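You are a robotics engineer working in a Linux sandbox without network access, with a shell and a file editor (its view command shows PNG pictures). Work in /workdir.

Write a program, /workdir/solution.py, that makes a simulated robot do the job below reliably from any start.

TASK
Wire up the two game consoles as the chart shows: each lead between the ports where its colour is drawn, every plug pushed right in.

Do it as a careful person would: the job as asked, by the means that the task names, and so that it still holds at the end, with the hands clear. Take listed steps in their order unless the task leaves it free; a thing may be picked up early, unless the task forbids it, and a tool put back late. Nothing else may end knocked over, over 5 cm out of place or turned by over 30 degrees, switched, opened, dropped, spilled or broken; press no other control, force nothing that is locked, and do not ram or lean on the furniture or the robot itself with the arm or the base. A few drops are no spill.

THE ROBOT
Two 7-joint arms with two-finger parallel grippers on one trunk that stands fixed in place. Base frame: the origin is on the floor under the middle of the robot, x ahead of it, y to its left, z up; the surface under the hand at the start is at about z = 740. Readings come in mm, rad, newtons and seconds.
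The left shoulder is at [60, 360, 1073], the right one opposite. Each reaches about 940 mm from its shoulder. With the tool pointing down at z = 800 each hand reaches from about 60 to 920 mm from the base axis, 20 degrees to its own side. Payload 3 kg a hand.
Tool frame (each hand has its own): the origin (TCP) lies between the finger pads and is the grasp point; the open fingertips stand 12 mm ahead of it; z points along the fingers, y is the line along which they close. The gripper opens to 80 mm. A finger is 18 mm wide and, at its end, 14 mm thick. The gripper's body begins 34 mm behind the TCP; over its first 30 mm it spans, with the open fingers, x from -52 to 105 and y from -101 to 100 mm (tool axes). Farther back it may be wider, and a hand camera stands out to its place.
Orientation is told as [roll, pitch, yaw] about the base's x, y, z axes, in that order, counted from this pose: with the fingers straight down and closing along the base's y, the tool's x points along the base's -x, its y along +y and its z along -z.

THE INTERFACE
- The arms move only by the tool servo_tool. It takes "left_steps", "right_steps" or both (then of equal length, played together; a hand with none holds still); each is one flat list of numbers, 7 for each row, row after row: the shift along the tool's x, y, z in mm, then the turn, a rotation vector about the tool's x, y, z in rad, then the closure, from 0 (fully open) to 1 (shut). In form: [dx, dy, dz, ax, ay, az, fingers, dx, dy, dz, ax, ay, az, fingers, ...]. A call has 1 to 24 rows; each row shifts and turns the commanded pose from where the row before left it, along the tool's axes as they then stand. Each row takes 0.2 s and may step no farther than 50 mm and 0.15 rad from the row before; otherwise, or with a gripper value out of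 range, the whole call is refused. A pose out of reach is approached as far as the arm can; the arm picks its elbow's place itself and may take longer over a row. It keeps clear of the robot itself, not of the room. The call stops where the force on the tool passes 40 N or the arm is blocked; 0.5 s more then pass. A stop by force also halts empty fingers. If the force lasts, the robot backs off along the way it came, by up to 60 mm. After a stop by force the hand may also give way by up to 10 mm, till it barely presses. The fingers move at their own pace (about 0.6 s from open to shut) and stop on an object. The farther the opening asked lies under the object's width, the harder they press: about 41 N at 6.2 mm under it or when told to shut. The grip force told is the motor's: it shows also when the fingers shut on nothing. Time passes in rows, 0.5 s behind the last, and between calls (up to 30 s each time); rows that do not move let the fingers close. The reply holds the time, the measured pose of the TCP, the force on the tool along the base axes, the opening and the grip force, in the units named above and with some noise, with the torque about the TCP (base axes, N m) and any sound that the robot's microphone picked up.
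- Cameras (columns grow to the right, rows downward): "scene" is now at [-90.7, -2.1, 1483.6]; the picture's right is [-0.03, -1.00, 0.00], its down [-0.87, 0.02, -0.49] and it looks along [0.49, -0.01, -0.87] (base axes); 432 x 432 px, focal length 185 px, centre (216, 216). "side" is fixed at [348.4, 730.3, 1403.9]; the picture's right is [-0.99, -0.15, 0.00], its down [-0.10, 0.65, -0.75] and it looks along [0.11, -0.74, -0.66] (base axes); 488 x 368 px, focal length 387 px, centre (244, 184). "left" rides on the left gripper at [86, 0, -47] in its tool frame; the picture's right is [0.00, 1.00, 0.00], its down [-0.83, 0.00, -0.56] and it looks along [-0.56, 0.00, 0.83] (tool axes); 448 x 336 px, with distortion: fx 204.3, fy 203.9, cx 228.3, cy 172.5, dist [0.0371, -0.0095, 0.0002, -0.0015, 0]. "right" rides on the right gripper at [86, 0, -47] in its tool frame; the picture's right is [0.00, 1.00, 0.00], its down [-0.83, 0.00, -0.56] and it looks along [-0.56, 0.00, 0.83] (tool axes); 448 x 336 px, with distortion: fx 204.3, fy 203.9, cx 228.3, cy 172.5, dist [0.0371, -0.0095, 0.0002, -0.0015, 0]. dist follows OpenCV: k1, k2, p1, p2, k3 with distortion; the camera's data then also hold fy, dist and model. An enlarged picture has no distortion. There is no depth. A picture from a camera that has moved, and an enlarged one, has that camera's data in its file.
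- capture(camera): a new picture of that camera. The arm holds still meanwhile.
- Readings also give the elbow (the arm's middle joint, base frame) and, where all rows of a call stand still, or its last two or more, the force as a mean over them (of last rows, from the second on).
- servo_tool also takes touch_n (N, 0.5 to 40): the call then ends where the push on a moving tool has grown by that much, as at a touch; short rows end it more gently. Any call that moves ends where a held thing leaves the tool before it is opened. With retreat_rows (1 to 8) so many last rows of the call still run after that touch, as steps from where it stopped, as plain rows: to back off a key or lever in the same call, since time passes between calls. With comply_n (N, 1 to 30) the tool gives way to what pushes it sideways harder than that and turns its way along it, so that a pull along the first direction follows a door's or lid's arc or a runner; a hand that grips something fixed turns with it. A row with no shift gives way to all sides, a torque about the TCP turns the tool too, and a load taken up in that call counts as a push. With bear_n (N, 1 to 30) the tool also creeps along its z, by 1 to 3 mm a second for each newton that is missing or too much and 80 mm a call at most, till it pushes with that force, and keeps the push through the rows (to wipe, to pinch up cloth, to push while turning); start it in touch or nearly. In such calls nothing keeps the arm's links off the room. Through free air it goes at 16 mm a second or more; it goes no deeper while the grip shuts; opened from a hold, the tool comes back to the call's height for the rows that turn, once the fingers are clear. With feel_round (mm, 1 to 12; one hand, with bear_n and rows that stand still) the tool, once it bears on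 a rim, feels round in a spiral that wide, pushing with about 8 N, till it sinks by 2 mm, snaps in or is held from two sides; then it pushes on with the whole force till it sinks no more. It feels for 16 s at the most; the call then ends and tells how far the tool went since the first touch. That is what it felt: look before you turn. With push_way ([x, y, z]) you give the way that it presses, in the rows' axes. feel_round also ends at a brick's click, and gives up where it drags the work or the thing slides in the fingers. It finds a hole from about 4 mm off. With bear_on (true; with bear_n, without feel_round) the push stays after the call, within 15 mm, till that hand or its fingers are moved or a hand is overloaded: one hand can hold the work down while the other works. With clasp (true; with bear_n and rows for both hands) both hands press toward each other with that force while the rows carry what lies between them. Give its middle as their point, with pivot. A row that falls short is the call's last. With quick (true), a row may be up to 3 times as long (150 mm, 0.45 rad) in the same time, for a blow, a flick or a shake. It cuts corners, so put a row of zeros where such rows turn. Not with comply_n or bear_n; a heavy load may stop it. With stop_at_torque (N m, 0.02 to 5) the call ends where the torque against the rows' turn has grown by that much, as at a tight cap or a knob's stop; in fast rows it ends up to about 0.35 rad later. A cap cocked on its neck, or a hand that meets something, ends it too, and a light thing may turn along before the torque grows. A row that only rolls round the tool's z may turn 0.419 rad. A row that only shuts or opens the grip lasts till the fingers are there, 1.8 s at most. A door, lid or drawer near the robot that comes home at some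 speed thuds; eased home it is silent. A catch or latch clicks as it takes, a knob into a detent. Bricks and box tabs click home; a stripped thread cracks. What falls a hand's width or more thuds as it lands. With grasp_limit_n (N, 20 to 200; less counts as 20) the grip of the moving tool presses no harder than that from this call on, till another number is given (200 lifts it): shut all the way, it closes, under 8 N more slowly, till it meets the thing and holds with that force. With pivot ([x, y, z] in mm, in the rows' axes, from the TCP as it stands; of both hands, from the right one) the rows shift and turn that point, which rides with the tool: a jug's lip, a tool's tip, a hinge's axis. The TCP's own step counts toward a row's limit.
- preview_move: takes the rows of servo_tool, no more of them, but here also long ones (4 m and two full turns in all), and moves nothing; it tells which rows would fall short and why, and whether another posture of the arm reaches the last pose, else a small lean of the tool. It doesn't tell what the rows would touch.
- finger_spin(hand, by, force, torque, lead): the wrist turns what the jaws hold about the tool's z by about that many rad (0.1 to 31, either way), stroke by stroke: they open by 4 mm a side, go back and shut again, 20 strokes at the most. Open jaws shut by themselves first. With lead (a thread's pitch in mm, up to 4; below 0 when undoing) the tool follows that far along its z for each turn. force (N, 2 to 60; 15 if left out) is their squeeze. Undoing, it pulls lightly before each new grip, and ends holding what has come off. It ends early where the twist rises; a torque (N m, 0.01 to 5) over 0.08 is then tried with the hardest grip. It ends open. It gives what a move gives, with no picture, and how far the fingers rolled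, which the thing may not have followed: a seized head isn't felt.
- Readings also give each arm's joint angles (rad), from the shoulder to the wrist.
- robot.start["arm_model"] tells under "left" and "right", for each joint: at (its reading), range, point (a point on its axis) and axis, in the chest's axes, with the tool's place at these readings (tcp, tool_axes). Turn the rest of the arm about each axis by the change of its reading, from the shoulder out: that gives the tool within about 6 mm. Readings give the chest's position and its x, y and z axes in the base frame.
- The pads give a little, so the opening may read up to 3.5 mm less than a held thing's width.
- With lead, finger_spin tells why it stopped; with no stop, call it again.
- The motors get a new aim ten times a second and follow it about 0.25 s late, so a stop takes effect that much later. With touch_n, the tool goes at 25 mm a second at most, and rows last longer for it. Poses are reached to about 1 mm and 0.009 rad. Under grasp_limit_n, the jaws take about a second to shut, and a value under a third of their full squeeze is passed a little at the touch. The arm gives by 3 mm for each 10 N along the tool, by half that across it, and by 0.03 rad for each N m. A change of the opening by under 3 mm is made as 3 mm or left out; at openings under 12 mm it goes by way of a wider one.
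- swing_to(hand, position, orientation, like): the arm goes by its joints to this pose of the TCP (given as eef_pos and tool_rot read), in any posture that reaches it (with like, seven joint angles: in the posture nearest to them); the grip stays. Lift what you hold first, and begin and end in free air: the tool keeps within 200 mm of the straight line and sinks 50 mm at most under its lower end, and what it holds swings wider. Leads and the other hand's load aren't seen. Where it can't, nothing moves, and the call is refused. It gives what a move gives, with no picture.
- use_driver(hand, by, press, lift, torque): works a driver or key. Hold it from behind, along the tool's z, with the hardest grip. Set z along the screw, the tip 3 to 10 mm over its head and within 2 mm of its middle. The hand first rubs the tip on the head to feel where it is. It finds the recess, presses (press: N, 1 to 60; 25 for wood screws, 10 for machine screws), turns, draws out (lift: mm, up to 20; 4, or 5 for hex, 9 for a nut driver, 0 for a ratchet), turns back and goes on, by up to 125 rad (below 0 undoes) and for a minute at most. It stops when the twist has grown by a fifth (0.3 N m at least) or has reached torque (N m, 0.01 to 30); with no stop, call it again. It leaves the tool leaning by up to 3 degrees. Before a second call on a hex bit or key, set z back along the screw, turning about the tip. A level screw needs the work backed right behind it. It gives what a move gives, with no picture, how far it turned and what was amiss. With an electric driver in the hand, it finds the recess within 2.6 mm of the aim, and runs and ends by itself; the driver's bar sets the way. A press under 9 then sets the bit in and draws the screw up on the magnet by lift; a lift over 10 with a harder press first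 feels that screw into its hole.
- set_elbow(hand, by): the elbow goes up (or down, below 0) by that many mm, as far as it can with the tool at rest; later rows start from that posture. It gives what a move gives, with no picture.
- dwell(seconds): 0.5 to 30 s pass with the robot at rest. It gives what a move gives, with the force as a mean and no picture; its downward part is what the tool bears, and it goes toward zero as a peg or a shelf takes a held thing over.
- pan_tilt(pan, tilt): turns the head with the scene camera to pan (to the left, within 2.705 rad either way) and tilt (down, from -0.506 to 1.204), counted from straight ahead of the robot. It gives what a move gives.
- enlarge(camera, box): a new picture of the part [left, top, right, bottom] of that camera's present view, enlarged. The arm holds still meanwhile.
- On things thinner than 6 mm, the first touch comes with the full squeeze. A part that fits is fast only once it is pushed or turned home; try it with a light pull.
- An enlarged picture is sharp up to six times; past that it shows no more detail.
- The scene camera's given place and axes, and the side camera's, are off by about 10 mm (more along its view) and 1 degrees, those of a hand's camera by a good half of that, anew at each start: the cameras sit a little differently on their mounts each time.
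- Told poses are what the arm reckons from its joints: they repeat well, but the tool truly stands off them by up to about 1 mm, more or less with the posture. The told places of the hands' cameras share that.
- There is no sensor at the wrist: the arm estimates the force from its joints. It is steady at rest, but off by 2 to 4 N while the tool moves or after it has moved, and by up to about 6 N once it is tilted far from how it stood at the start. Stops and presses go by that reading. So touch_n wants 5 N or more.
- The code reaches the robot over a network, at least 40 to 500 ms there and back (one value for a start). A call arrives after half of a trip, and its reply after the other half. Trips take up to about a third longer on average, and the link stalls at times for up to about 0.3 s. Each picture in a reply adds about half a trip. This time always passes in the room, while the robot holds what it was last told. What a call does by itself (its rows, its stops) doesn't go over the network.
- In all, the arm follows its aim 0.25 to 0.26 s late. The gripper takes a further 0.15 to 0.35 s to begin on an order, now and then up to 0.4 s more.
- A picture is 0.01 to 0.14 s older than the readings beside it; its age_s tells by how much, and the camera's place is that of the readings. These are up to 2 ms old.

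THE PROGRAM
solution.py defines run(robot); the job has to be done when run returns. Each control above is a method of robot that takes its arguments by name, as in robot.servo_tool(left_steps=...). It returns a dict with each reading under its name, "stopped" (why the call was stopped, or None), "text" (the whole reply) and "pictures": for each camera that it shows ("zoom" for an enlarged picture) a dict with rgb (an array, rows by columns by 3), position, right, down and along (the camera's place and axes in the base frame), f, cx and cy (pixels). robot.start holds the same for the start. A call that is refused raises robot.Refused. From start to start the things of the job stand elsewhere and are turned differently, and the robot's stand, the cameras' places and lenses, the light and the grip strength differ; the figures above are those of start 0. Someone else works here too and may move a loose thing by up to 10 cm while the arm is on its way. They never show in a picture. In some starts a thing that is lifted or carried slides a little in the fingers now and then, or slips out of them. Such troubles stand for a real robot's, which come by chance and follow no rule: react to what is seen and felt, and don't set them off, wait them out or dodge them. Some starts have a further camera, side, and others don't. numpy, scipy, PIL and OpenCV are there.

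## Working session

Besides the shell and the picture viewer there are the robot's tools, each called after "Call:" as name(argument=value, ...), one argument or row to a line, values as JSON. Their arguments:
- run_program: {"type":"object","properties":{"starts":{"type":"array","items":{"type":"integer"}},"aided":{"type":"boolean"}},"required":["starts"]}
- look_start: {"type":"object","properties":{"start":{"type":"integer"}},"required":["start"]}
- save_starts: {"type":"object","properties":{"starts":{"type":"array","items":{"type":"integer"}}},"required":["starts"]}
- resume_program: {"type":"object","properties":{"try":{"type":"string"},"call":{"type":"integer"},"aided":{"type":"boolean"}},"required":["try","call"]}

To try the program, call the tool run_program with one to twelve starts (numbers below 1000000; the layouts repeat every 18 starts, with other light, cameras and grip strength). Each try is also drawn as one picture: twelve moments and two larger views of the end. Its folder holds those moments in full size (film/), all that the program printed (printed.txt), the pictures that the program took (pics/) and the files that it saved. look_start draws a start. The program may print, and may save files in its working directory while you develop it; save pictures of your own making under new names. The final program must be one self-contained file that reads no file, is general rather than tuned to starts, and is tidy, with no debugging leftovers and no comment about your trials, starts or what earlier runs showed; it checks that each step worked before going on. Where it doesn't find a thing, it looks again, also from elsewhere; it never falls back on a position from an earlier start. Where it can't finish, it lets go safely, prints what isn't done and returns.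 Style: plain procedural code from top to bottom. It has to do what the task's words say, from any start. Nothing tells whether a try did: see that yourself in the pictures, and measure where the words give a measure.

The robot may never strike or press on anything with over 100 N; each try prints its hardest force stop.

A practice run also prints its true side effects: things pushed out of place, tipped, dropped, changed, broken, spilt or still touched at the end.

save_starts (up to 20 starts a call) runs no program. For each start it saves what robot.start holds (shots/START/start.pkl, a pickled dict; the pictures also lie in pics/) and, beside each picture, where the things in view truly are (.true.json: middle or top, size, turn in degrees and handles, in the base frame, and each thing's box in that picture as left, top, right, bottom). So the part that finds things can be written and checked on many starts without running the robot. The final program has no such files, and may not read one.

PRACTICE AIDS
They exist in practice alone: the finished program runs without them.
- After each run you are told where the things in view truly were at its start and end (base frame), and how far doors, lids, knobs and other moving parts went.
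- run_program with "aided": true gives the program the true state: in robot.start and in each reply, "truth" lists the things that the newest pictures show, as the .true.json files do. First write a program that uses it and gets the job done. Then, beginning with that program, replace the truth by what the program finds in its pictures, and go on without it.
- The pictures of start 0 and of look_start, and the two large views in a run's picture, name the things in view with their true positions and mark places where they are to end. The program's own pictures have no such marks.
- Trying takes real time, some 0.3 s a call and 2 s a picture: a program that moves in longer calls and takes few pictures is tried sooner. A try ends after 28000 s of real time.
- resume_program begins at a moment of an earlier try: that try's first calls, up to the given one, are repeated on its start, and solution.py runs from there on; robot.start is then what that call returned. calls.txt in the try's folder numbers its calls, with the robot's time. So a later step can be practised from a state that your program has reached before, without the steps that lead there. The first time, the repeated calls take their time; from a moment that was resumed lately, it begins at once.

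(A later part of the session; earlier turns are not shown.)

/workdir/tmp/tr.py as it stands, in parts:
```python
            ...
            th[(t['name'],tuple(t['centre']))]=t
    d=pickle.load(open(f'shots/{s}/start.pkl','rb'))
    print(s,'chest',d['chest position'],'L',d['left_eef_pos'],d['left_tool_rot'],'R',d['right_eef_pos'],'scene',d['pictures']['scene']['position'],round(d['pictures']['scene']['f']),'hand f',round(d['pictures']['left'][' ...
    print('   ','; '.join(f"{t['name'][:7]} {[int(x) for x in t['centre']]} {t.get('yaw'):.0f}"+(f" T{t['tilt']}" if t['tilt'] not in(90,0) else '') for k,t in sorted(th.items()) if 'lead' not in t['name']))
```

View /workdir/runs/002_start0/film.png

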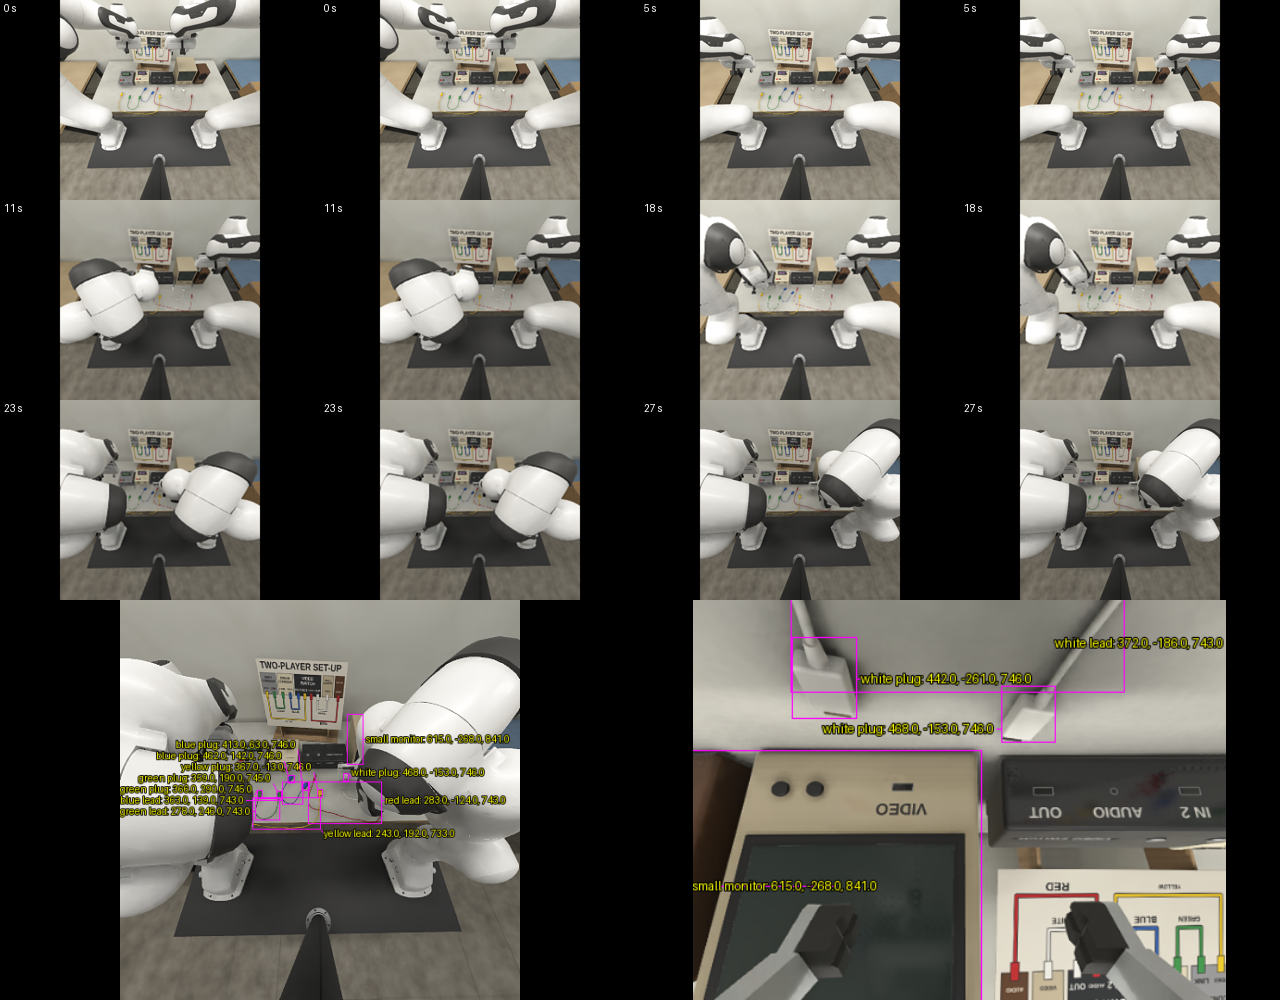

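```bash
cd /workdir; cat > tmp/mk.py <<'E'
import sys,cv2,numpy as np
# usage: mk.py out cols scale rot(0/1) files...
out,cols,sc,rot=sys.argv[1],int(sys.argv[2]),float(sys.argv[3]),int(sys.argv[4])
ims=[]
for f in sys.argv[5:]:
    im=cv2.imread(f)
    if rot: im=im[::-1,::-1].copy()
    im=cv2.resize(im,None,fx=sc,fy=sc,interpolation=cv2.INTER_CUBIC if sc>=1 else cv2.INTER_AREA)
    cv2.putText(im,f.split('/')[-1][:-4],(3,14),0,0.5,(0,0,255),1)
    ims.append(im)
H=max(i.shape[0] for i in ims);W=max(i.shape[1] for i in ims)
ims=[cv2.copyMakeBorder(i,0,H-i.shape[0]+2,0,W-i.shape[1]+2,0) for i in ims]
while len(ims)%cols: ims.append(ims[0]*0)
cv2.imwrite(out,np.vstack([np.hstack(ims[i:i+cols]) for i in range(0,len(ims),cols)]))
E
cd runs/002_start0/pics; python3 ../../../tmp/mk.py ../../../tmp/a.png 3 1.3 1 007_zoom.png 011_zoom.png 014_zoom.png 022_zoom.png 025_zoom.png 017_left.png 006_left.png 013_left.png 004_zoom.png
```

```text
(no output)
```

View /workdir/tmp/a.png

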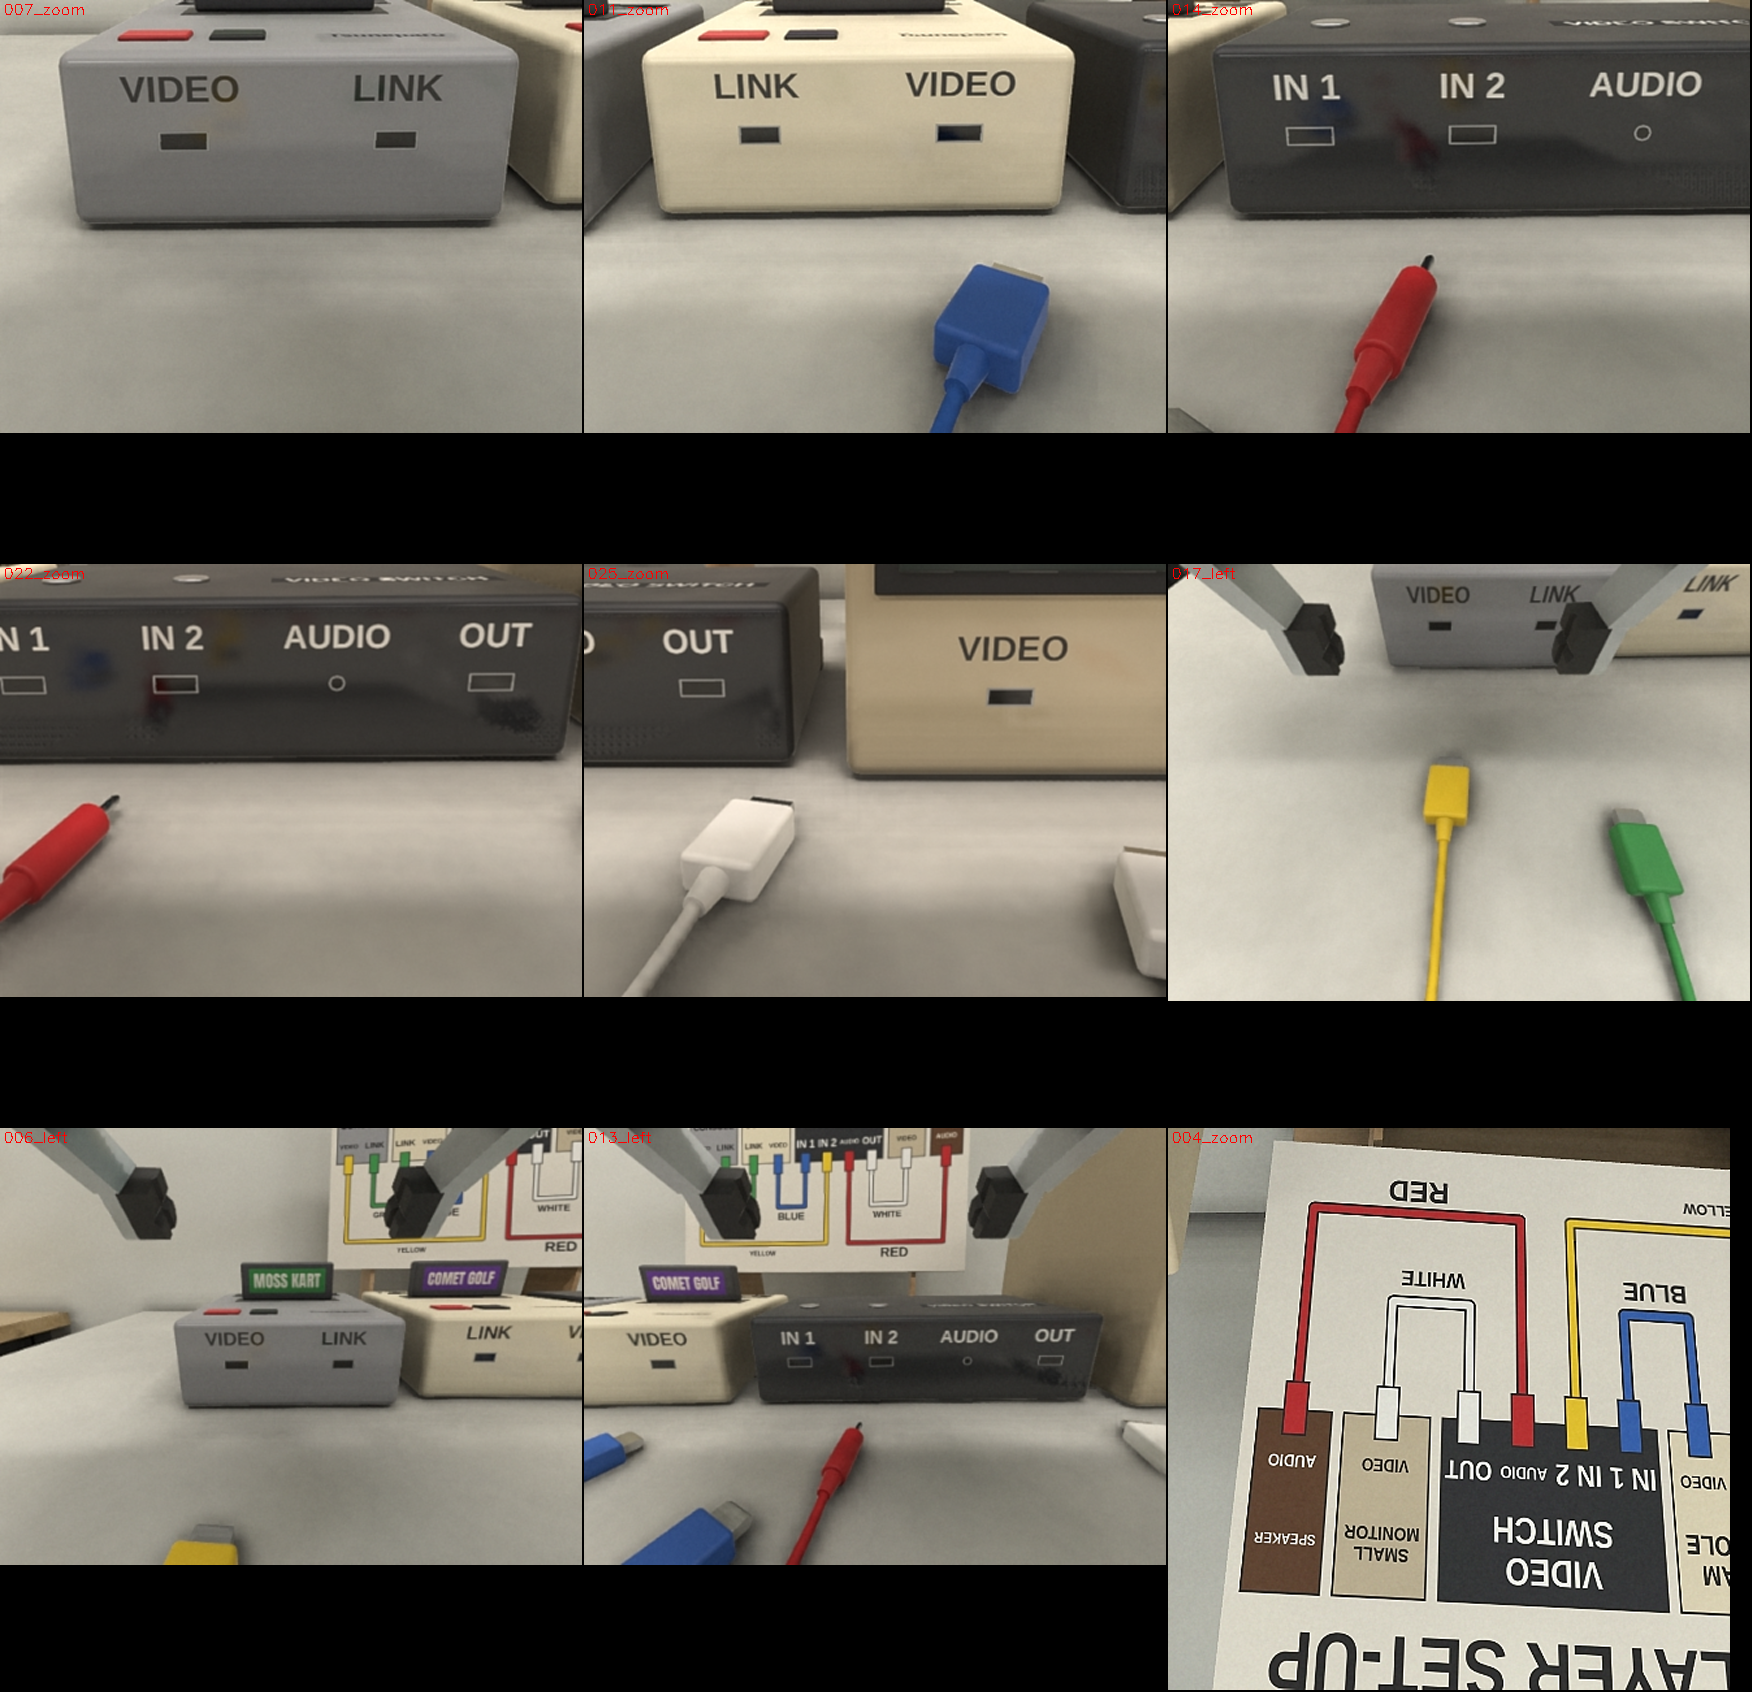

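```bash
cd /workdir; grep -o '{"name": "small monitor"[^}]*}' shots/7/pics/*.true.json | head -1
cat > lib0.py <<'E'
import numpy as np, pickle, cv2
from scipy.spatial.transform import Rotation as Rot
np.set_printoptions(precision=2,suppress=True,linewidth=200)
R0=np.diag([-1.,1,-1])
S={}
def rot(rpy): return Rot.from_euler('xyz',rpy).as_matrix()@R0
def pose(h): return np.array(S['r'][h+'_eef_pos'],float), rot(S['r'][h+'_tool_rot'])
def rows_to(h,p,R,g,step):
    p0,R_0=pose(h)
    p=np.array(p,float)
    rv=Rot.from_matrix(R_0.T@R).as_rotvec()
    n=int(max(1,np.ceil(np.linalg.norm(p-p0)/step),np.ceil(np.linalg.norm(rv)/0.12)))
    rows=[];Rc=R_0
    for i in range(n):
        rows+=list(Rc.T@(p-p0)/n)+list(rv/n)+[g]
        Rc=Rc@Rot.from_rotvec(rv/n).as_matrix()
    return [float(x) for x in rows]
def show(h,r,tag=''):
    print(tag,h,r[h+'_eef_pos'],r[h+'_tool_rot'],r['stopped'],'F',r[h+'_force'],'w',r[h+'_gripper_width'],r[h+'_grip_force'],'t',r['clock'],[l for l in r['text'].split('\n') if not l.startswith(('left','right','clock','chest','head'))])
def move(robot,h,p,R,g=0.0,step=40,**kw):
    r=robot.servo_tool(**{h+'_steps':rows_to(h,p,R,g,step)},**kw)
    S['r']=r
    show(h,r,str(np.array(p)))
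    return r
def raw(robot,h,rows,**kw):
    r=robot.servo_tool(**{h+'_steps':[float(x) for x in np.ravel(rows)]},**kw)
    S['r']=r
    show(h,r,'raw')
    return r
def keep(name,r):
    r=dict(r); r['state']=S['r']
    pickle.dump(r,open(name+'.pkl','wb'))
E
cat lib0.py > solution.py; cat >> solution.py <<'E'
def run(robot):
    S['r']=robot.start
    h='right'
    move(robot,h,[520,-218,1000],rot([0,0,0]))
    for i in range(3): raw(robot,h,[0,0,0,0,0,0,0])
    for i in range(4): raw(robot,h,[0,0.3,0,0,0,0,0])
    for i in range(3): raw(robot,h,[0,-0.3,0,0,0,0,0])
    for i in range(3): raw(robot,h,[0,0,0.5,0,0,0,0])
    # picture of right hand from left hand
    move(robot,'left',[520,150,1000],rot([0,0,0]))
    move(robot,'left',[520,100,1040],rot([0,-0.9,-1.57]))
    r=robot.capture(camera='left'); keep('hand',r)
    r=robot.enlarge(camera='left',box=[149,110,299,222]); keep('handz',r)
    move(robot,'left',[450,300,1040],rot([0,0,0]))
    r=robot.enlarge(camera='right',box=[60,240,160,315])
    r=robot.enlarge(camera='right',box=[290,240,390,315])
    for t in [0,0.26,0.35,0.45]:
        move(robot,h,[540,-218,790],rot([0,-t,0]),g=0.7)
        move(robot,h,[635,-218,790],rot([0,-t,0]),g=0.7,step=5,touch_n=6)
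        r=robot.capture(camera='side')
        print([ (t['name'],t['centre']) for t in r['truth'] if 'mon' in t['name']] if isinstance(r['truth'],list) else r['truth'])
    move(robot,h,[540,-218,790],rot([0,-t,0]),g=0.7)
    r=robot.enlarge(camera='right',box=[150,220,300,332])
    r=robot.preview_move(right_steps=rows_to(h,[380,-380,760],rot([0,-0.35,0]),0.7,40)); print(r['text'],r.keys())
E
```

```text
shots/7/pics/000_left.true.json:{"name": "small monitor", "centre": [725.0, -218.0, 841.0], "size": [176.0, 200.0, 202.0], "yaw": -90.0, "tilt": 0, "foot_top_z": [740.0, 942.0], "box": [-10, 194, 43, 268]}
```

Call:
run_program(
  starts=[7],
  aided=true,
)

```text
start 7: the program ran to its end; ended at 43 s after 36 calls; force stops 1, the hardest at 40 N; side effects: none; picture: runs/003_start7/film.png
truly, at the start (base frame, mm): yellow lead middle [377.0, 247.0, 742.0]; yellow plug middle [569.0, 391.0, 746.0], turned -107.0 degrees; yellow plug middle [452.0, 19.0, 746.0], turned -107.0 degrees; green lead middle [407.0, 293.0, 743.0]; green plug middle [496.0, 334.0, 745.0], turned -96.0 degrees; green plug middle [486.0, 234.0, 745.0], turned -96.0 degrees; blue lead middle [455.0, 103.0, 743.0]; blue plug middle [520.0, 174.0, 746.0], turned -71.0 degrees; blue plug middle [549.0, 86.0, 746.0], turned -71.0 degrees; red lead middle [393.0, -179.0, 742.0]; red plug middle [564.0, -27.0, 746.0], turned -101.0 degrees; red plug middle [498.0, -381.0, 746.0], turned -101.0 degrees; white lead middle [443.0, -109.0, 743.0]; white plug middle [538.0, -76.0, 746.0], turned -104.0 degrees; white plug middle [512.0, -183.0, 746.0], turned -104.0 degrees; small monitor middle [725.0, -218.0, 841.0], turned -90.0 degrees
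truly, at the end (base frame, mm): yellow lead middle [377.0, 247.0, 742.0]; yellow plug middle [569.0, 391.0, 746.0], turned -107.0 degrees; yellow plug middle [452.0, 19.0, 746.0], turned -107.0 degrees; green lead middle [407.0, 293.0, 743.0]; green plug middle [496.0, 334.0, 745.0], turned -96.0 degrees; green plug middle [486.0, 234.0, 745.0], turned -96.0 degrees; blue lead middle [455.0, 103.0, 743.0]; blue plug middle [520.0, 174.0, 746.0], turned -71.0 degrees; blue plug middle [549.0, 86.0, 746.0], turned -71.0 degrees; red lead middle [393.0, -179.0, 742.0]; red plug middle [564.0, -27.0, 746.0], turned -101.0 degrees; red plug middle [498.0, -381.0, 746.0], turned -101.0 degrees; white lead middle [443.0, -109.0, 743.0]; white plug middle [538.0, -76.0, 746.0], turned -104.0 degrees; white plug middle [512.0, -183.0, 746.0], turned -104.0 degrees; small monitor middle [725.0, -218.0, 841.0], turned -90.0 degrees
w 9 (right hand): the force on the tool changed by as much as was asked; the commanded pose now lies on the row's line, as far along as the tool got"]
[('small monitor', [725.0, -218.0, 841.0])]
[ 540 -218  790] right [539.7, -218.0, 789.9] [0.003, -0.253, -0.003] None F [1.6, -0.6, -1.6] w 23.5 0.0 t 28.6 []
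[ 635 -218  790] right [586.4, -218.0, 790.5] [0.003, -0.255, -0.002] stopped in row 12 (right hand): the force on the tool changed by as much as was asked; the commanded pose now lies on the row's line, as far along as the tool got F [-0.5, 1.0, -0.3] w 23.5 0.0 t 31.6 ["stopped in row 12 (right hand): the force on the tool changed by as much as was asked; the commanded pose now lies on the row's line, as far along as the tool got"]
[('small monitor', [725.0, -218.0, 841.0])]
[ 540 -218  790] right [540.1, -218.6, 788.9] [0.002, -0.346, 0.0] None F [0.9, 0.8, -0.3] w 23.5 0.0 t 32.9 []
[ 635 -218  790] right [592.1, -218.2, 789.9] [-0.002, -0.353, 0.0] stopped in row 12 (right hand): the force on the tool passed its limit at 40 N (the readings are from after the stop); the commanded pose is now the measured one F [-0.3, 0.0, -0.2] w 23.5 0.1 t 35.9 ['stops so far: 1, the hardest at 40 N', 'stopped in row 12 (right hand): the force on the tool passed its limit at 40 N (the readings are from after the stop); the commanded pose is now the measured one']
[('small monitor', [725.0, -218.0, 841.0])]
[ 540 -218  790] right [539.8, -216.7, 790.8] [0.0, -0.447, 0.004] None F [0.0, 0.1, 0.5] w 23.5 0.0 t 37.4 ['stops so far: 1, the hardest at 40 N']
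[ 635 -218  790] right [598.2, -219.3, 790.5] [-0.002, -0.45, 0.002] stopped in row 14 (right hand): the force on the tool changed by as much as was asked; the commanded pose now lies on the row's line, as far along as the tool got F [-1.2, 0.4, 0.6] w 23.5 0.0 t 40.9 ['stops so far: 1, the hardest at 40 N', "stopped in row 14 (right hand): the force on the tool changed by as much as was asked; the commanded pose now lies on the row's line, as far along as the tool got"]
[('small monitor', [725.0, -218.0, 841.0])]
[ 540 -218  790] right [539.8, -218.3, 789.8] [0.005, -0.451, -0.005] None F [-0.5, 1.8, -0.3] w 23.5 0.0 t 42.2 ['stops so far: 1, the hardest at 40 N']
right hand would fall short: row 5, 6 (row 5: joint 6 at its end (1 is at the shoulder); short by 34.0 mm and 0.017 rad; another posture of the arm reaches the last pose) dict_keys(['stopped', 'text', 'right hand would fall short', 'truth', 'pictures'])
```

```bash
cd /workdir; cut -c1-150 runs/003_start7/printed.txt | head -20; ls runs/003_start7/pics | grep png | tr '\n' ' '; cd runs/003_start7/pics; python3 ../../../tmp/mk.py ../../../tmp/a.png 3 1.2 1 $(ls *.png | grep -v ^000 | grep -v side); python3 ../../../tmp/mk.py ../../../tmp/b.png 2 1.5 0 $(ls *side.png | grep -v ^000)
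```

```text
[ 520 -218 1000] right [519.4, -218.3, 999.1] [0.002, -0.003, 0.0] None F [2.2, 0.3, 0.4] w 79.9 0.0 t 1.5 []
raw right [520.1, -218.2, 999.3] [0.0, 0.0, 0.0] None F [2.3, 0.2, 0.4] w 79.9 0.1 t 2.3 []
raw right [520.1, -218.2, 999.3] [0.0, 0.0, 0.0] None F [2.4, 0.2, 0.4] w 79.9 0.0 t 3.2 []
raw right [520.1, -218.2, 999.4] [0.0, 0.0, 0.0] None F [2.3, 0.3, 0.6] w 79.9 0.2 t 4.0 []
raw right [520.1, -218.2, 999.3] [0.0, 0.0, 0.0] None F [2.3, 0.1, 0.4] w 79.9 0.1 t 4.9 []
raw right [520.1, -218.2, 999.4] [0.0, 0.0, 0.0] None F [2.3, 0.2, 0.4] w 79.9 0.0 t 5.8 []
raw right [519.9, -217.3, 1000.2] [0.0, 0.0, 0.0] None F [0.9, -0.3, -0.9] w 79.9 0.1 t 6.7 []
raw right [519.9, -217.3, 1000.1] [0.0, 0.0, 0.0] None F [0.9, -0.2, -0.8] w 79.9 0.0 t 7.5 []
raw right [519.9, -217.3, 1000.2] [0.0, 0.0, 0.0] None F [0.9, -0.3, -0.9] w 79.9 0.2 t 8.4 []
raw right [519.9, -217.3, 1000.2] [0.0, 0.0, 0.0] None F [1.0, -0.3, -0.8] w 79.9 0.1 t 9.2 []
raw right [520.0, -218.1, 1000.3] [0.0, 0.0, 0.0] None F [0.7, 1.0, -1.1] w 79.9 0.0 t 10.1 []
raw right [520.2, -218.2, 999.1] [0.0, 0.0, 0.0] None F [1.0, -0.7, -1.4] w 79.9 0.1 t 11.0 []
raw right [520.2, -218.2, 999.2] [0.0, 0.0, 0.0] None F [0.9, -0.6, -1.4] w 79.9 0.2 t 11.9 []
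raw right [520.1, -218.4, 998.1] [0.0, 0.0, 0.0] None F [1.1, -0.1, 1.1] w 79.9 0.1 t 12.8 []
[ 520  150 1000] left [519.8, 149.6, 999.7] [0.002, 0.0, 0.002] None F [2.2, -1.5, -0.7] w 79.9 0.1 t 14.2 []
[ 520  100 1040] left [519.5, 99.6, 1040.8] [0.0, -0.902, -1.573] None F [1.8, -1.6, -0.8] w 79.9 0.0 t 17.9 []
[ 450  300 1040] left [450.5, 300.9, 1039.7] [-0.003, -0.001, 0.003] None F [-0.1, -2.2, -1.3] w 79.9 0.2 t 22.1 []
[ 540 -218  790] right [540.1, -217.8, 790.6] [-0.001, -0.004, 0.0] None F [0.2, 1.2, -0.9] w 23.5 0.0 t 24.4 []
[ 635 -218  790] right [573.8, -217.9, 790.1] [-0.002, -0.009, 0.0] stopped in row 9 (right hand): the force on the tool changed by as much as was ask
[('small monitor', [725.0, -218.0, 841.0])]
000_left.png 000_right.png 000_scene.png 000_side.png 020_left.png 021_zoom.png 023_zoom.png 024_zoom.png 028_side.png 032_side.png 035_side.png 039_side.png 041_zoom.png 
```

View /workdir/tmp/a.png

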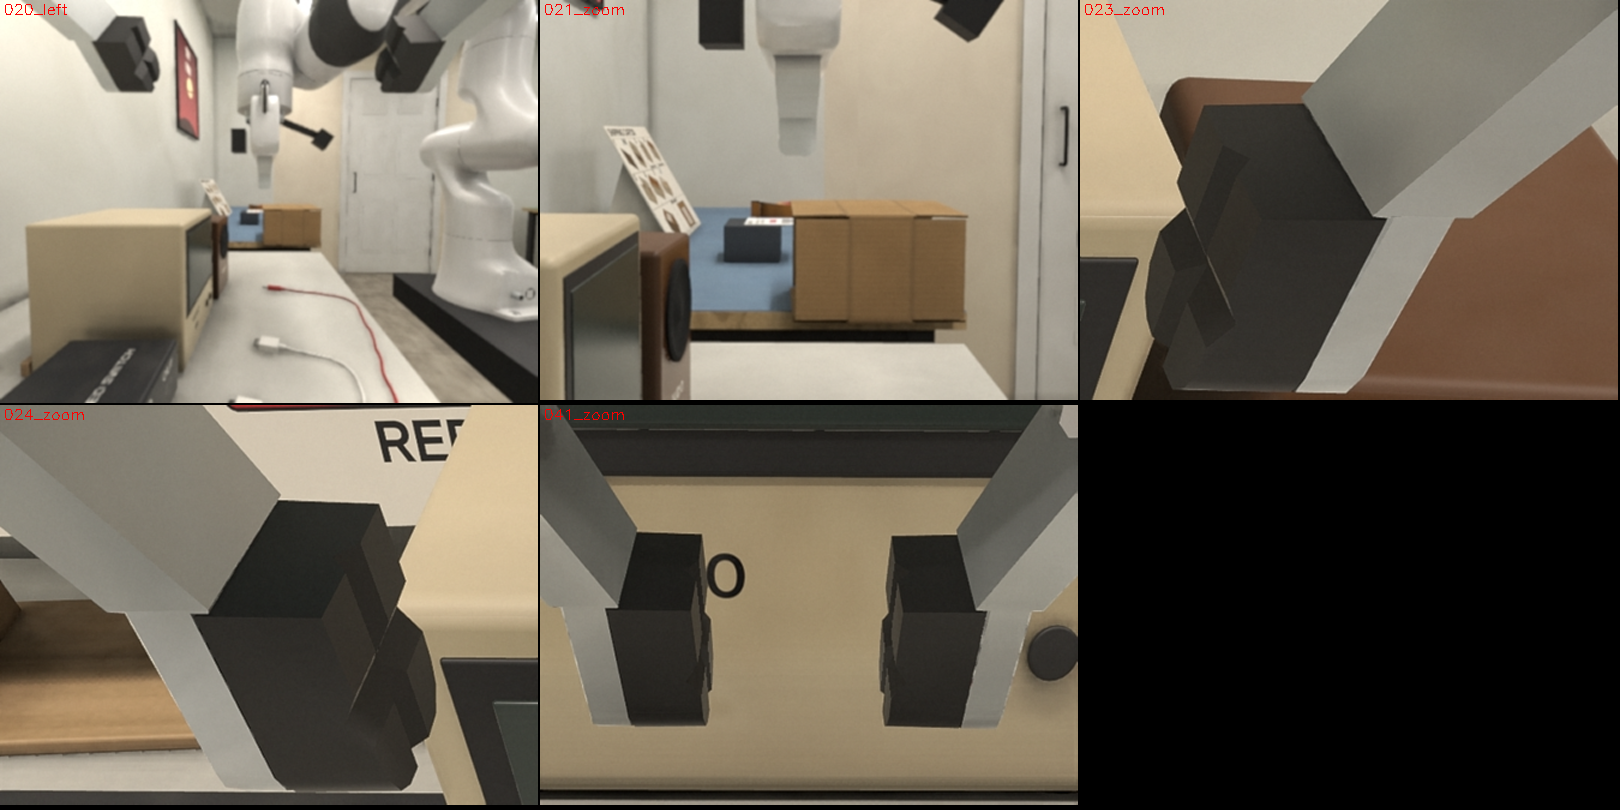

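View /workdir/tmp/b.png

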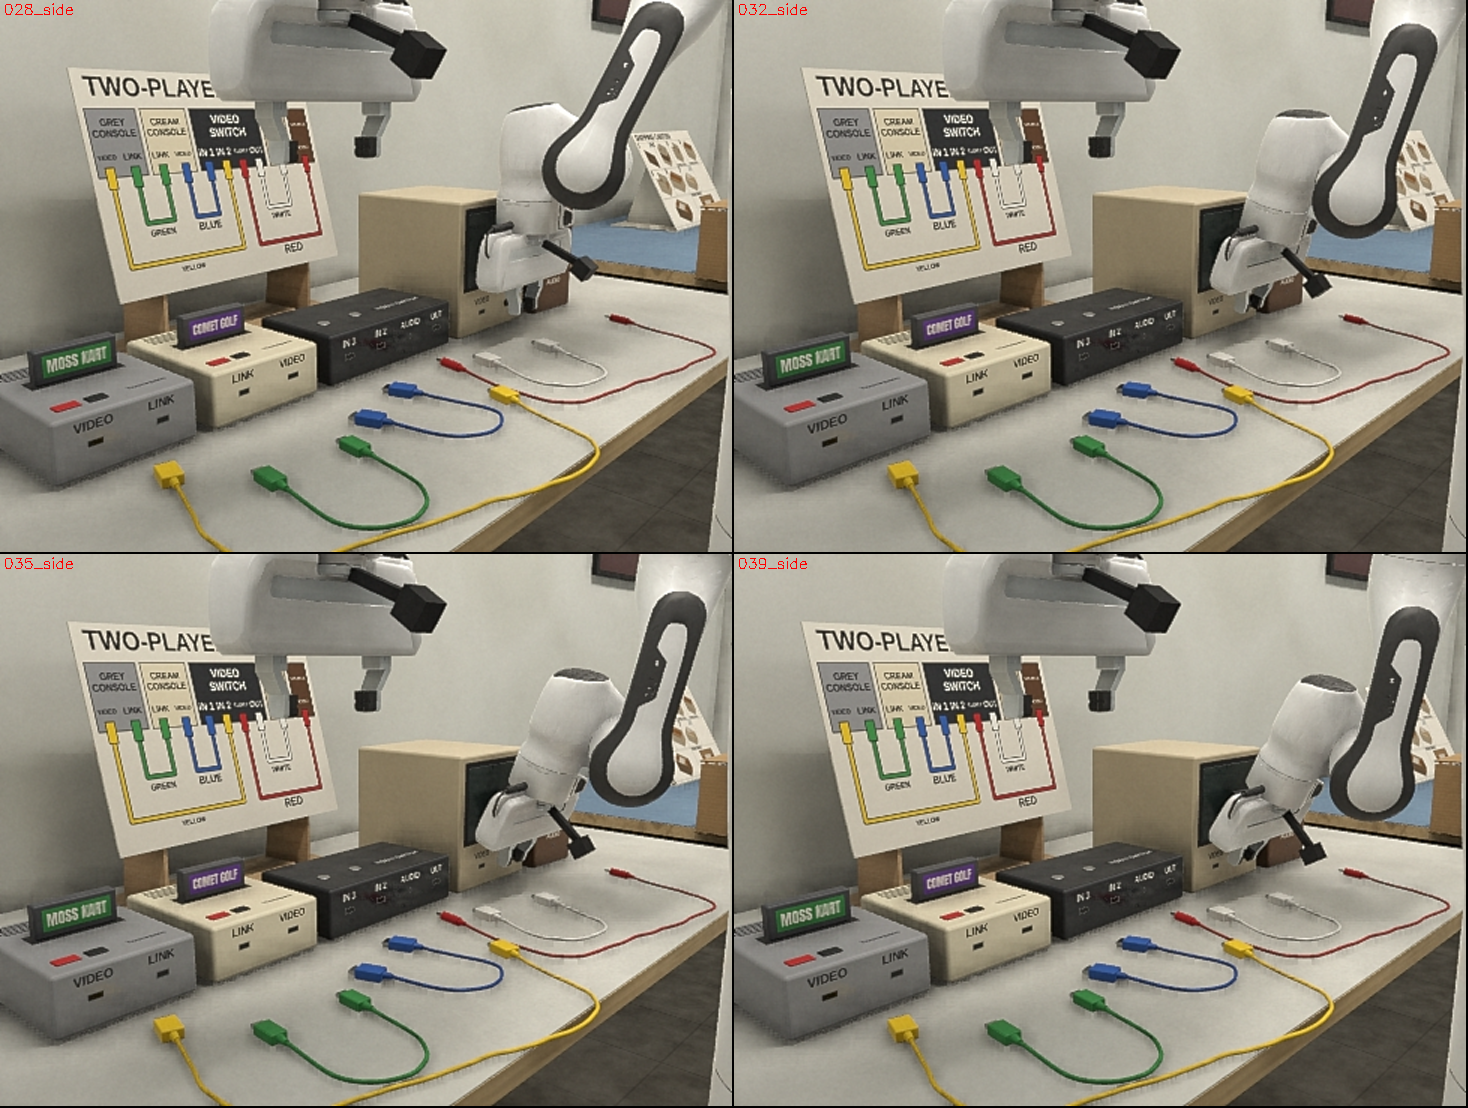

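```bash
cd /workdir
cat > kin.py <<'E'
import numpy as np,pickle
from scipy.spatial.transform import Rotation as Rot
from scipy.optimize import least_squares
R0=np.diag([-1.,1,-1])
def rot(rpy): return Rot.from_euler('xyz',rpy).as_matrix()@R0
def fk(m,q):
    R=np.eye(3);t=np.zeros(3);pts=[];ax=[]
    for a,p,q0,qi in zip(m['axis'],m['point'],m['at'],q):
        a=np.array(a);p=np.array(p)
        pts.append(R@p+t);ax.append(R@a)
        Q=Rot.from_rotvec(a/np.linalg.norm(a)*(qi-q0)).as_matrix()
        t=t+R@(p-Q@p);R=R@Q
    c=np.array([0,0,1073.])
    return R@np.array(m['tcp'])+t+c,R@np.array(m['tool_axes']).T,np.array(pts)+c,np.array(ax)
def ik(m,p,R,q,q3=None):
    q=np.array(q,float)
    for i in range(60):
        pp,RR,pts,ax=fk(m,q)
        e=np.r_[(p-pp)/300,Rot.from_matrix(R@RR.T).as_rotvec()]
        J=np.vstack([np.cross(ax,pp-pts).T/300,ax.T])
        if q3 is not None:
            J=np.vstack([J,np.eye(7)[2]]);e=np.r_[e,q3-q[2]]
        if np.abs(e).max()<1e-4: return q
        d=J.T@np.linalg.solve(J@J.T+1e-4*np.eye(len(e)),e)
        q+=d*min(1,0.3/np.abs(d).max())
    return None
if __name__=='__main__':
    np.set_printoptions(precision=2,suppress=True,linewidth=200)
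    m=pickle.load(open('shots/0/start.pkl','rb'))['arm_model']['right']
    rg=np.array(m['range'])
    for t in (0.2,0.35,0.5):
      for x,y in ((360,-360),(400,-360),(430,-360),(460,-360),(400,-230),(460,-230),(380,-100)):
        s=''
        for q3 in (-0.8,-0.4,0,0.4,0.8):
            q=ik(m,np.array([x,y,756.]),rot([0,-t,0]),[0.2-q3,0.3,q3,2.5,0,0.2,0.2],q3)
            if q is None: s+='  none       ';continue
            mg=np.minimum(q-rg[:,0],rg[:,1]-q)
            s+=f'  {mg.min():5.2f}(j{mg.argmin()+1}) q5{q[4]:5.2f}'
        print(t,x,y,s)
E
python3 kin.py
```

```text
0.2 360 -360   -0.01(j6) q5-0.76   0.03(j4) q5-0.35   0.01(j4) q5-0.00   0.03(j4) q5 0.35  -0.01(j6) q5 0.76
0.2 400 -360    0.07(j6) q5-0.94   0.14(j4) q5-0.46   0.11(j4) q5-0.00   0.14(j4) q5 0.46   0.36(j4) q5-2.00
0.2 430 -360    0.42(j4) q5 1.90   0.23(j4) q5-0.60   0.19(j4) q5-0.00   0.23(j4) q5 0.60   0.42(j4) q5-1.90
0.2 460 -360    0.49(j4) q5 1.80   0.32(j6) q5-0.86   0.28(j4) q5-0.00   0.52(j4) q5-1.78   0.49(j4) q5-1.80
0.2 400 -230    0.20(j6) q5-1.02   0.19(j4) q5-0.29   0.20(j4) q5 0.33   0.12(j7) q5-1.89   0.27(j7) q5-1.87
0.2 460 -230    0.54(j4) q5 1.69   0.41(j6) q5-0.91   0.37(j4) q5 0.55   0.42(j7) q5-1.63   0.47(j7) q5-1.72
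0.2 380 -100    0.52(j4) q5 1.57   0.34(j4) q5-0.28   0.13(j7) q5-1.43   0.10(j7) q5-1.55   0.11(j7) q5-1.66
0.35 360 -360   -0.34(j6) q5-0.56  -0.23(j6) q5-0.26  -0.20(j6) q5 0.00  -0.23(j6) q5 0.26  -0.34(j6) q5 0.56
0.35 400 -360   -0.21(j6) q5-0.63  -0.10(j6) q5-0.29  -0.08(j6) q5 0.00  -0.10(j6) q5 0.29  -0.21(j6) q5 0.63
0.35 430 -360   -0.13(j6) q5-0.70  -0.02(j6) q5-0.33   0.00(j6) q5 0.00  -0.02(j6) q5 0.33   0.26(j7) q5-2.31
0.35 460 -360    0.50(j4) q5 2.21   0.05(j6) q5-0.39   0.08(j6) q5 0.00   0.05(j6) q5 0.39   0.37(j7) q5-2.21
0.35 400 -230    0.00(j6) q5-0.49   0.05(j6) q5-0.02   0.03(j6) q5 0.34  -0.04(j6) q5 0.65  -0.07(j7) q5-2.19
0.35 460 -230    0.56(j4) q5 2.10   0.16(j6) q5-0.12   0.15(j6) q5 0.38  -0.09(j7) q5-2.12   0.14(j7) q5-2.06
0.35 380 -100    0.27(j6) q5-0.57   0.28(j6) q5 0.32  -0.37(j7) q5-1.89  -0.26(j7) q5-1.88  -0.15(j7) q5-1.90
0.5 360 -360   -0.66(j6) q5-0.41  -0.53(j6) q5-0.19  -0.51(j6) q5 0.00  -0.53(j6) q5 0.19  -0.67(j6) q5 0.41
0.5 400 -360   -0.51(j6) q5-0.45  -0.39(j6) q5-0.21  -0.37(j6) q5 0.00  -0.39(j6) q5 0.21  -0.51(j6) q5 0.45
0.5 430 -360   -0.41(j6) q5-0.49  -0.30(j6) q5-0.23  -0.28(j6) q5 0.00  -0.30(j6) q5 0.23  -0.41(j6) q5 0.49
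0.5 460 -360   -0.33(j6) q5-0.54  -0.22(j6) q5-0.26  -0.19(j6) q5 0.00  -0.22(j6) q5 0.26  -0.02(j7) q5-2.59
0.5 400 -230   -0.20(j6) q5-0.27  -0.18(j6) q5 0.11  -0.23(j6) q5 0.37  -0.32(j6) q5 0.58  -0.35(j7) q5-2.42
0.5 460 -230   -0.10(j6) q5-0.37  -0.06(j6) q5 0.05  -0.10(j6) q5 0.36  -0.46(j7) q5-2.44  -0.15(j7) q5-2.34
0.5 380 -100    0.15(j6) q5-0.14   0.12(j6) q5 0.50   0.01(j6) q5 0.87  -0.51(j7) q5-2.07  -0.36(j7) q5-2.08
```

```bash
cd /workdir; cat > tmp/k2.py <<'E'
import sys; sys.path.insert(0,'.')
from kin import *
np.set_printoptions(precision=2,suppress=True,linewidth=200)
def ik7(m,p,R,q,q7):
    q=np.array(q,float);q[6]=q7
    for i in range(40):
        pp,RR,pts,ax=fk(m,q)
        e=np.r_[(p-pp)/300,Rot.from_matrix(R@RR.T).as_rotvec()]
        J=np.vstack([np.cross(ax,pp-pts).T/300,ax.T])[:,:6]
        if np.abs(e).max()<1e-4: return q
        d=J.T@np.linalg.solve(J@J.T+1e-4*np.eye(len(e)),e)
        q[:6]+=d*min(1,0.4/np.abs(d).max())
    return None
m=pickle.load(open('shots/0/start.pkl','rb'))['arm_model']['right']
rg=np.array(m['range'])
rng=np.random.default_rng(0)
for t,x,y in ((0.5,445,-420),(0.5,370,-340),(0.5,445,-230),(0.5,600,-420)):
    print(t,x,y)
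    for q7 in np.arange(-3.2,2,0.6):
        sols=[]
        for k in range(14):
            q=ik7(m,np.array([x,y,756.]),rot([0,-t,0]),[rng.uniform(-1.5,1.5),rng.uniform(0,1),rng.uniform(-1.5,1.5),2.4,rng.uniform(-2.5,2.5),rng.uniform(-.3,1),0],q7)
            if q is None: continue
            q[:6]=(q[:6]+np.pi)%(2*np.pi)-np.pi
            mg=np.minimum(q-rg[:,0],rg[:,1]-q)
            if mg.min()<0.03 or q[1]<0: continue
            if any(np.abs(q-s).max()<0.05 for s in sols): continue
            sols.append(q); pts=fk(m,q)[2]
            print('  ',q,f'{mg.min():.2f} j{mg.argmin()+1}','elbow',pts[3].round(),'wrist',pts[4].round())
E
python3 tmp/k2.py
```

```text
0.5 445 -420
   [ 0.42  0.43 -0.45  2.56  2.67  0.35 -2.6 ] 0.19 j5 elbow [ 257. -311. 1329.] wrist [ 412. -375.  974.]
   [ 1.12  0.74 -0.96  2.64  2.46  0.61 -2.  ] 0.40 j4 elbow [ 229. -166. 1274.] wrist [ 378. -340.  955.]
   [ 1.59  1.38 -1.09  2.74  2.48  1.07 -1.4 ] 0.30 j4 elbow [ 127.  -41. 1094.] wrist [ 333. -333.  930.]
   [-1.97  1.41  1.04  2.7  -2.44  0.88  1.  ] 0.32 j2 elbow [   3. -681. 1083.] wrist [ 304. -494.  915.]
   [-1.56  0.86  0.96  2.61 -2.52  0.49  1.6 ] 0.35 j5 elbow [ 131. -630. 1243.] wrist [ 348. -508.  939.]
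0.5 370 -340
   [ 1.49  0.67 -0.95  2.8   2.75  0.52 -2.  ] 0.11 j5 elbow [ 145. -133. 1292.] wrist [ 303. -260.  955.]
   [ 1.89  1.07 -0.99  2.87  2.62  0.75 -1.4 ] 0.16 j4 elbow [  33.  -54. 1184.] wrist [ 258. -253.  930.]
   [ 2.31  1.57 -0.81  2.95  2.68  1.06 -0.8 ] 0.09 j4 elbow [-110.  -87. 1015.] wrist [ 217. -277.  908.]
   [-2.13  1.55  0.83  2.96 -2.72  1.13  1.  ] 0.08 j4 elbow [ -56. -661. 1023.] wrist [ 229. -414.  915.]
   [-1.7   1.03  1.02  2.89 -2.62  0.82  1.6 ] 0.15 j4 elbow [  92. -660. 1199.] wrist [ 273. -428.  939.]
0.5 445 -230
   [ 0.54  0.43 -0.21  2.46 -2.72  0.22 -3.2 ] 0.14 j5 elbow [ 243. -269. 1327.] wrist [ 423. -235.  980.]
   [ 1.34  0.65 -0.73  2.45  2.81  0.2  -2.  ] 0.06 j5 elbow [ 168. -139. 1287.] wrist [ 378. -150.  955.]
   [ 1.68  0.88 -0.91  2.52  2.48  0.36 -1.4 ] 0.38 j5 elbow [  94.  -79. 1236.] wrist [ 333. -143.  930.]
   [ 2.09  1.38 -1.05  2.63  2.33  0.76 -0.8 ] 0.35 j2 elbow [ -34.  -48. 1091.] wrist [ 292. -167.  908.]
   [-1.32  1.38  1.13  2.7  -2.43  1.17  1.6 ] 0.33 j4 elbow [ 210. -649. 1099.] wrist [ 348. -318.  939.]
0.5 600 -420
   [-0.03  0.65  0.01  2.01  2.57  0.02 -2.6 ] 0.29 j5 elbow [ 316. -368. 1276.] wrist [ 567. -375.  974.]
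   [ 0.43  0.68 -0.41  2.13  2.21  0.21 -2.  ] 0.66 j5 elbow [ 307. -282. 1271.] wrist [ 533. -340.  955.]
   [ 1.17  1.23 -1.09  2.26  2.2   0.81 -1.4 ] 0.49 j2 elbow [ 250. -103. 1142.] wrist [ 488. -333.  930.]
   [-0.56  0.74  0.53  2.37  0.55 -0.47 -0.8 ] 0.11 j6 elbow [ 307. -465. 1259.] wrist [ 447. -357.  908.]
   [-0.28  0.66  0.15  2.42  0.01 -0.42 -0.2 ] 0.15 j6 elbow [ 312. -420. 1272.] wrist [ 425. -402.  896.]
   [ 0.02  0.68 -0.25  2.38 -0.52 -0.46  0.4 ] 0.12 j6 elbow [ 322. -375. 1268.] wrist [ 430. -454.  899.]
   [-1.53  1.45  1.15  2.27 -2.21  0.85  1.  ] 0.27 j2 elbow [ 150. -674. 1076.] wrist [ 459. -494.  915.]
   [-0.94  0.8   0.64  2.13 -2.19  0.23  1.6 ] 0.48 j7 elbow [ 261. -552. 1245.] wrist [ 503. -508.  939.]
```

```bash
cd /workdir; cat > tmp/c1.py <<'E'
import sys; sys.path.insert(0,'.')
from kin import *
import cv2
np.set_printoptions(precision=4,suppress=True,linewidth=200)
for s in range(0,18,3):
    d=pickle.load(open(f'shots/{s}/start.pkl','rb'))
    for h in ('left','right'):
        p=d['pictures'][h];R=rot(d[h+'_tool_rot'])
        print(s,h,R.T@(p['position']-np.array(d[h+'_eef_pos'])),R.T@p['along'],R.T@p['right'],p['f'],p['cx'],p['cy'],p['dist'][:2])
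ims=[]
for n,F in (('LZ0',525),('LZ1',525),('LZ2',525),('RZ0',525),('RZ1',515)):
    p=pickle.load(open(f'runs/002_start0/{n}.pkl','rb'))['pictures']['zoom']
    y0=round(p['position'][1]/10)*10
    Y,Z=np.meshgrid(y0+np.arange(110,-110,-.25),np.arange(810,730,-.25))
    P=np.stack([Y*0+F,Y,Z],-1)-p['position']
    z=P@p['along'];u=P@p['right']/z*p['f']+p['cx'];v=P@p['down']/z*p['f']+p['cy']
    im=cv2.remap(p['rgb'],u.astype('f4'),v.astype('f4'),cv2.INTER_CUBIC)
    for k in range(0,880,40):
        cv2.line(im,(k,0),(k,8),(255,0,0));cv2.putText(im,str(int(y0+110-k/4)),(k,20),0,0.35,(255,0,0))
    for k in range(0,320,40):
        cv2.line(im,(0,k),(8,k),(255,0,0));cv2.putText(im,str(int(810-k/4)),(10,k),0,0.35,(255,0,0))
    ims.append(im)
ims.append(im*0)
cv2.imwrite('tmp/a.png',np.vstack([np.hstack(ims[i:i+2]) for i in (0,2,4)])[...,::-1])
E
python3 tmp/c1.py
```

```text
0 left [ 86.5  -1.  -47.5] [-0.5625  0.002   0.8268] [ 0.0016  1.     -0.0013] 204.3 228.3 172.5 [ 0.0371 -0.0095]
0 right [ 85.7004  -0.1286 -47.9   ] [-0.5618  0.0021  0.8273] [ 0.0013  1.     -0.0017] 204.3 228.3 172.5 [ 0.0371 -0.0095]
3 left [ 86.8996  -0.4869 -47.5   ] [-0.5633 -0.0002  0.8263] [0.0006 1.     0.0008] 204.3 228.3 172.5 [ 0.0371 -0.0095]
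3 right [ 85.7957   0.1714 -47.8285] [-0.5636 -0.0021  0.826 ] [-0.0014  1.      0.0017] 204.3 228.3 172.5 [ 0.0371 -0.0095]
6 left [ 85.9  -1.1 -47.6] [-0.5641  0.0023  0.8257] [ 0.0021  1.     -0.0013] 204.3 228.3 172.5 [ 0.0371 -0.0095]
6 right [ 85.7041   0.1858 -47.9715] [-0.5632  0.0012  0.8263] [ 0.001   1.     -0.0009] 204.3 228.3 172.5 [ 0.0371 -0.0095]
9 left [ 84.3   0.5 -47.2] [-0.562   0.001   0.8271] [ 0.      1.     -0.0012] 204.3 228.3 172.5 [ 0.0371 -0.0095]
9 right [ 85.9  -0.1 -48.2] [-0.562   0.0008  0.8271] [ 0.0006  1.     -0.0007] 204.3 228.3 172.5 [ 0.0371 -0.0095]
12 left [ 86.3954  -0.9    -47.6273] [-0.5631 -0.0002  0.8265] [-0.0001  1.      0.0003] 204.3 228.3 172.5 [ 0.0371 -0.0095]
12 right [ 85.6002  -0.0288 -48.1   ] [-0.5615 -0.0009  0.8275] [-0.0004  1.      0.0009] 204.3 228.3 172.5 [ 0.0371 -0.0095]
15 left [ 85.1984   0.8704 -47.8   ] [-0.5619 -0.0004  0.8271] [-0.0007  1.      0.0002] 204.3 228.3 172.5 [ 0.0371 -0.0095]
15 right [ 85.8  -0.1 -48. ] [-0.5623  0.0001  0.827 ] [0.0003 1.     0.0001] 204.3 228.3 172.5 [ 0.0371 -0.0095]
```

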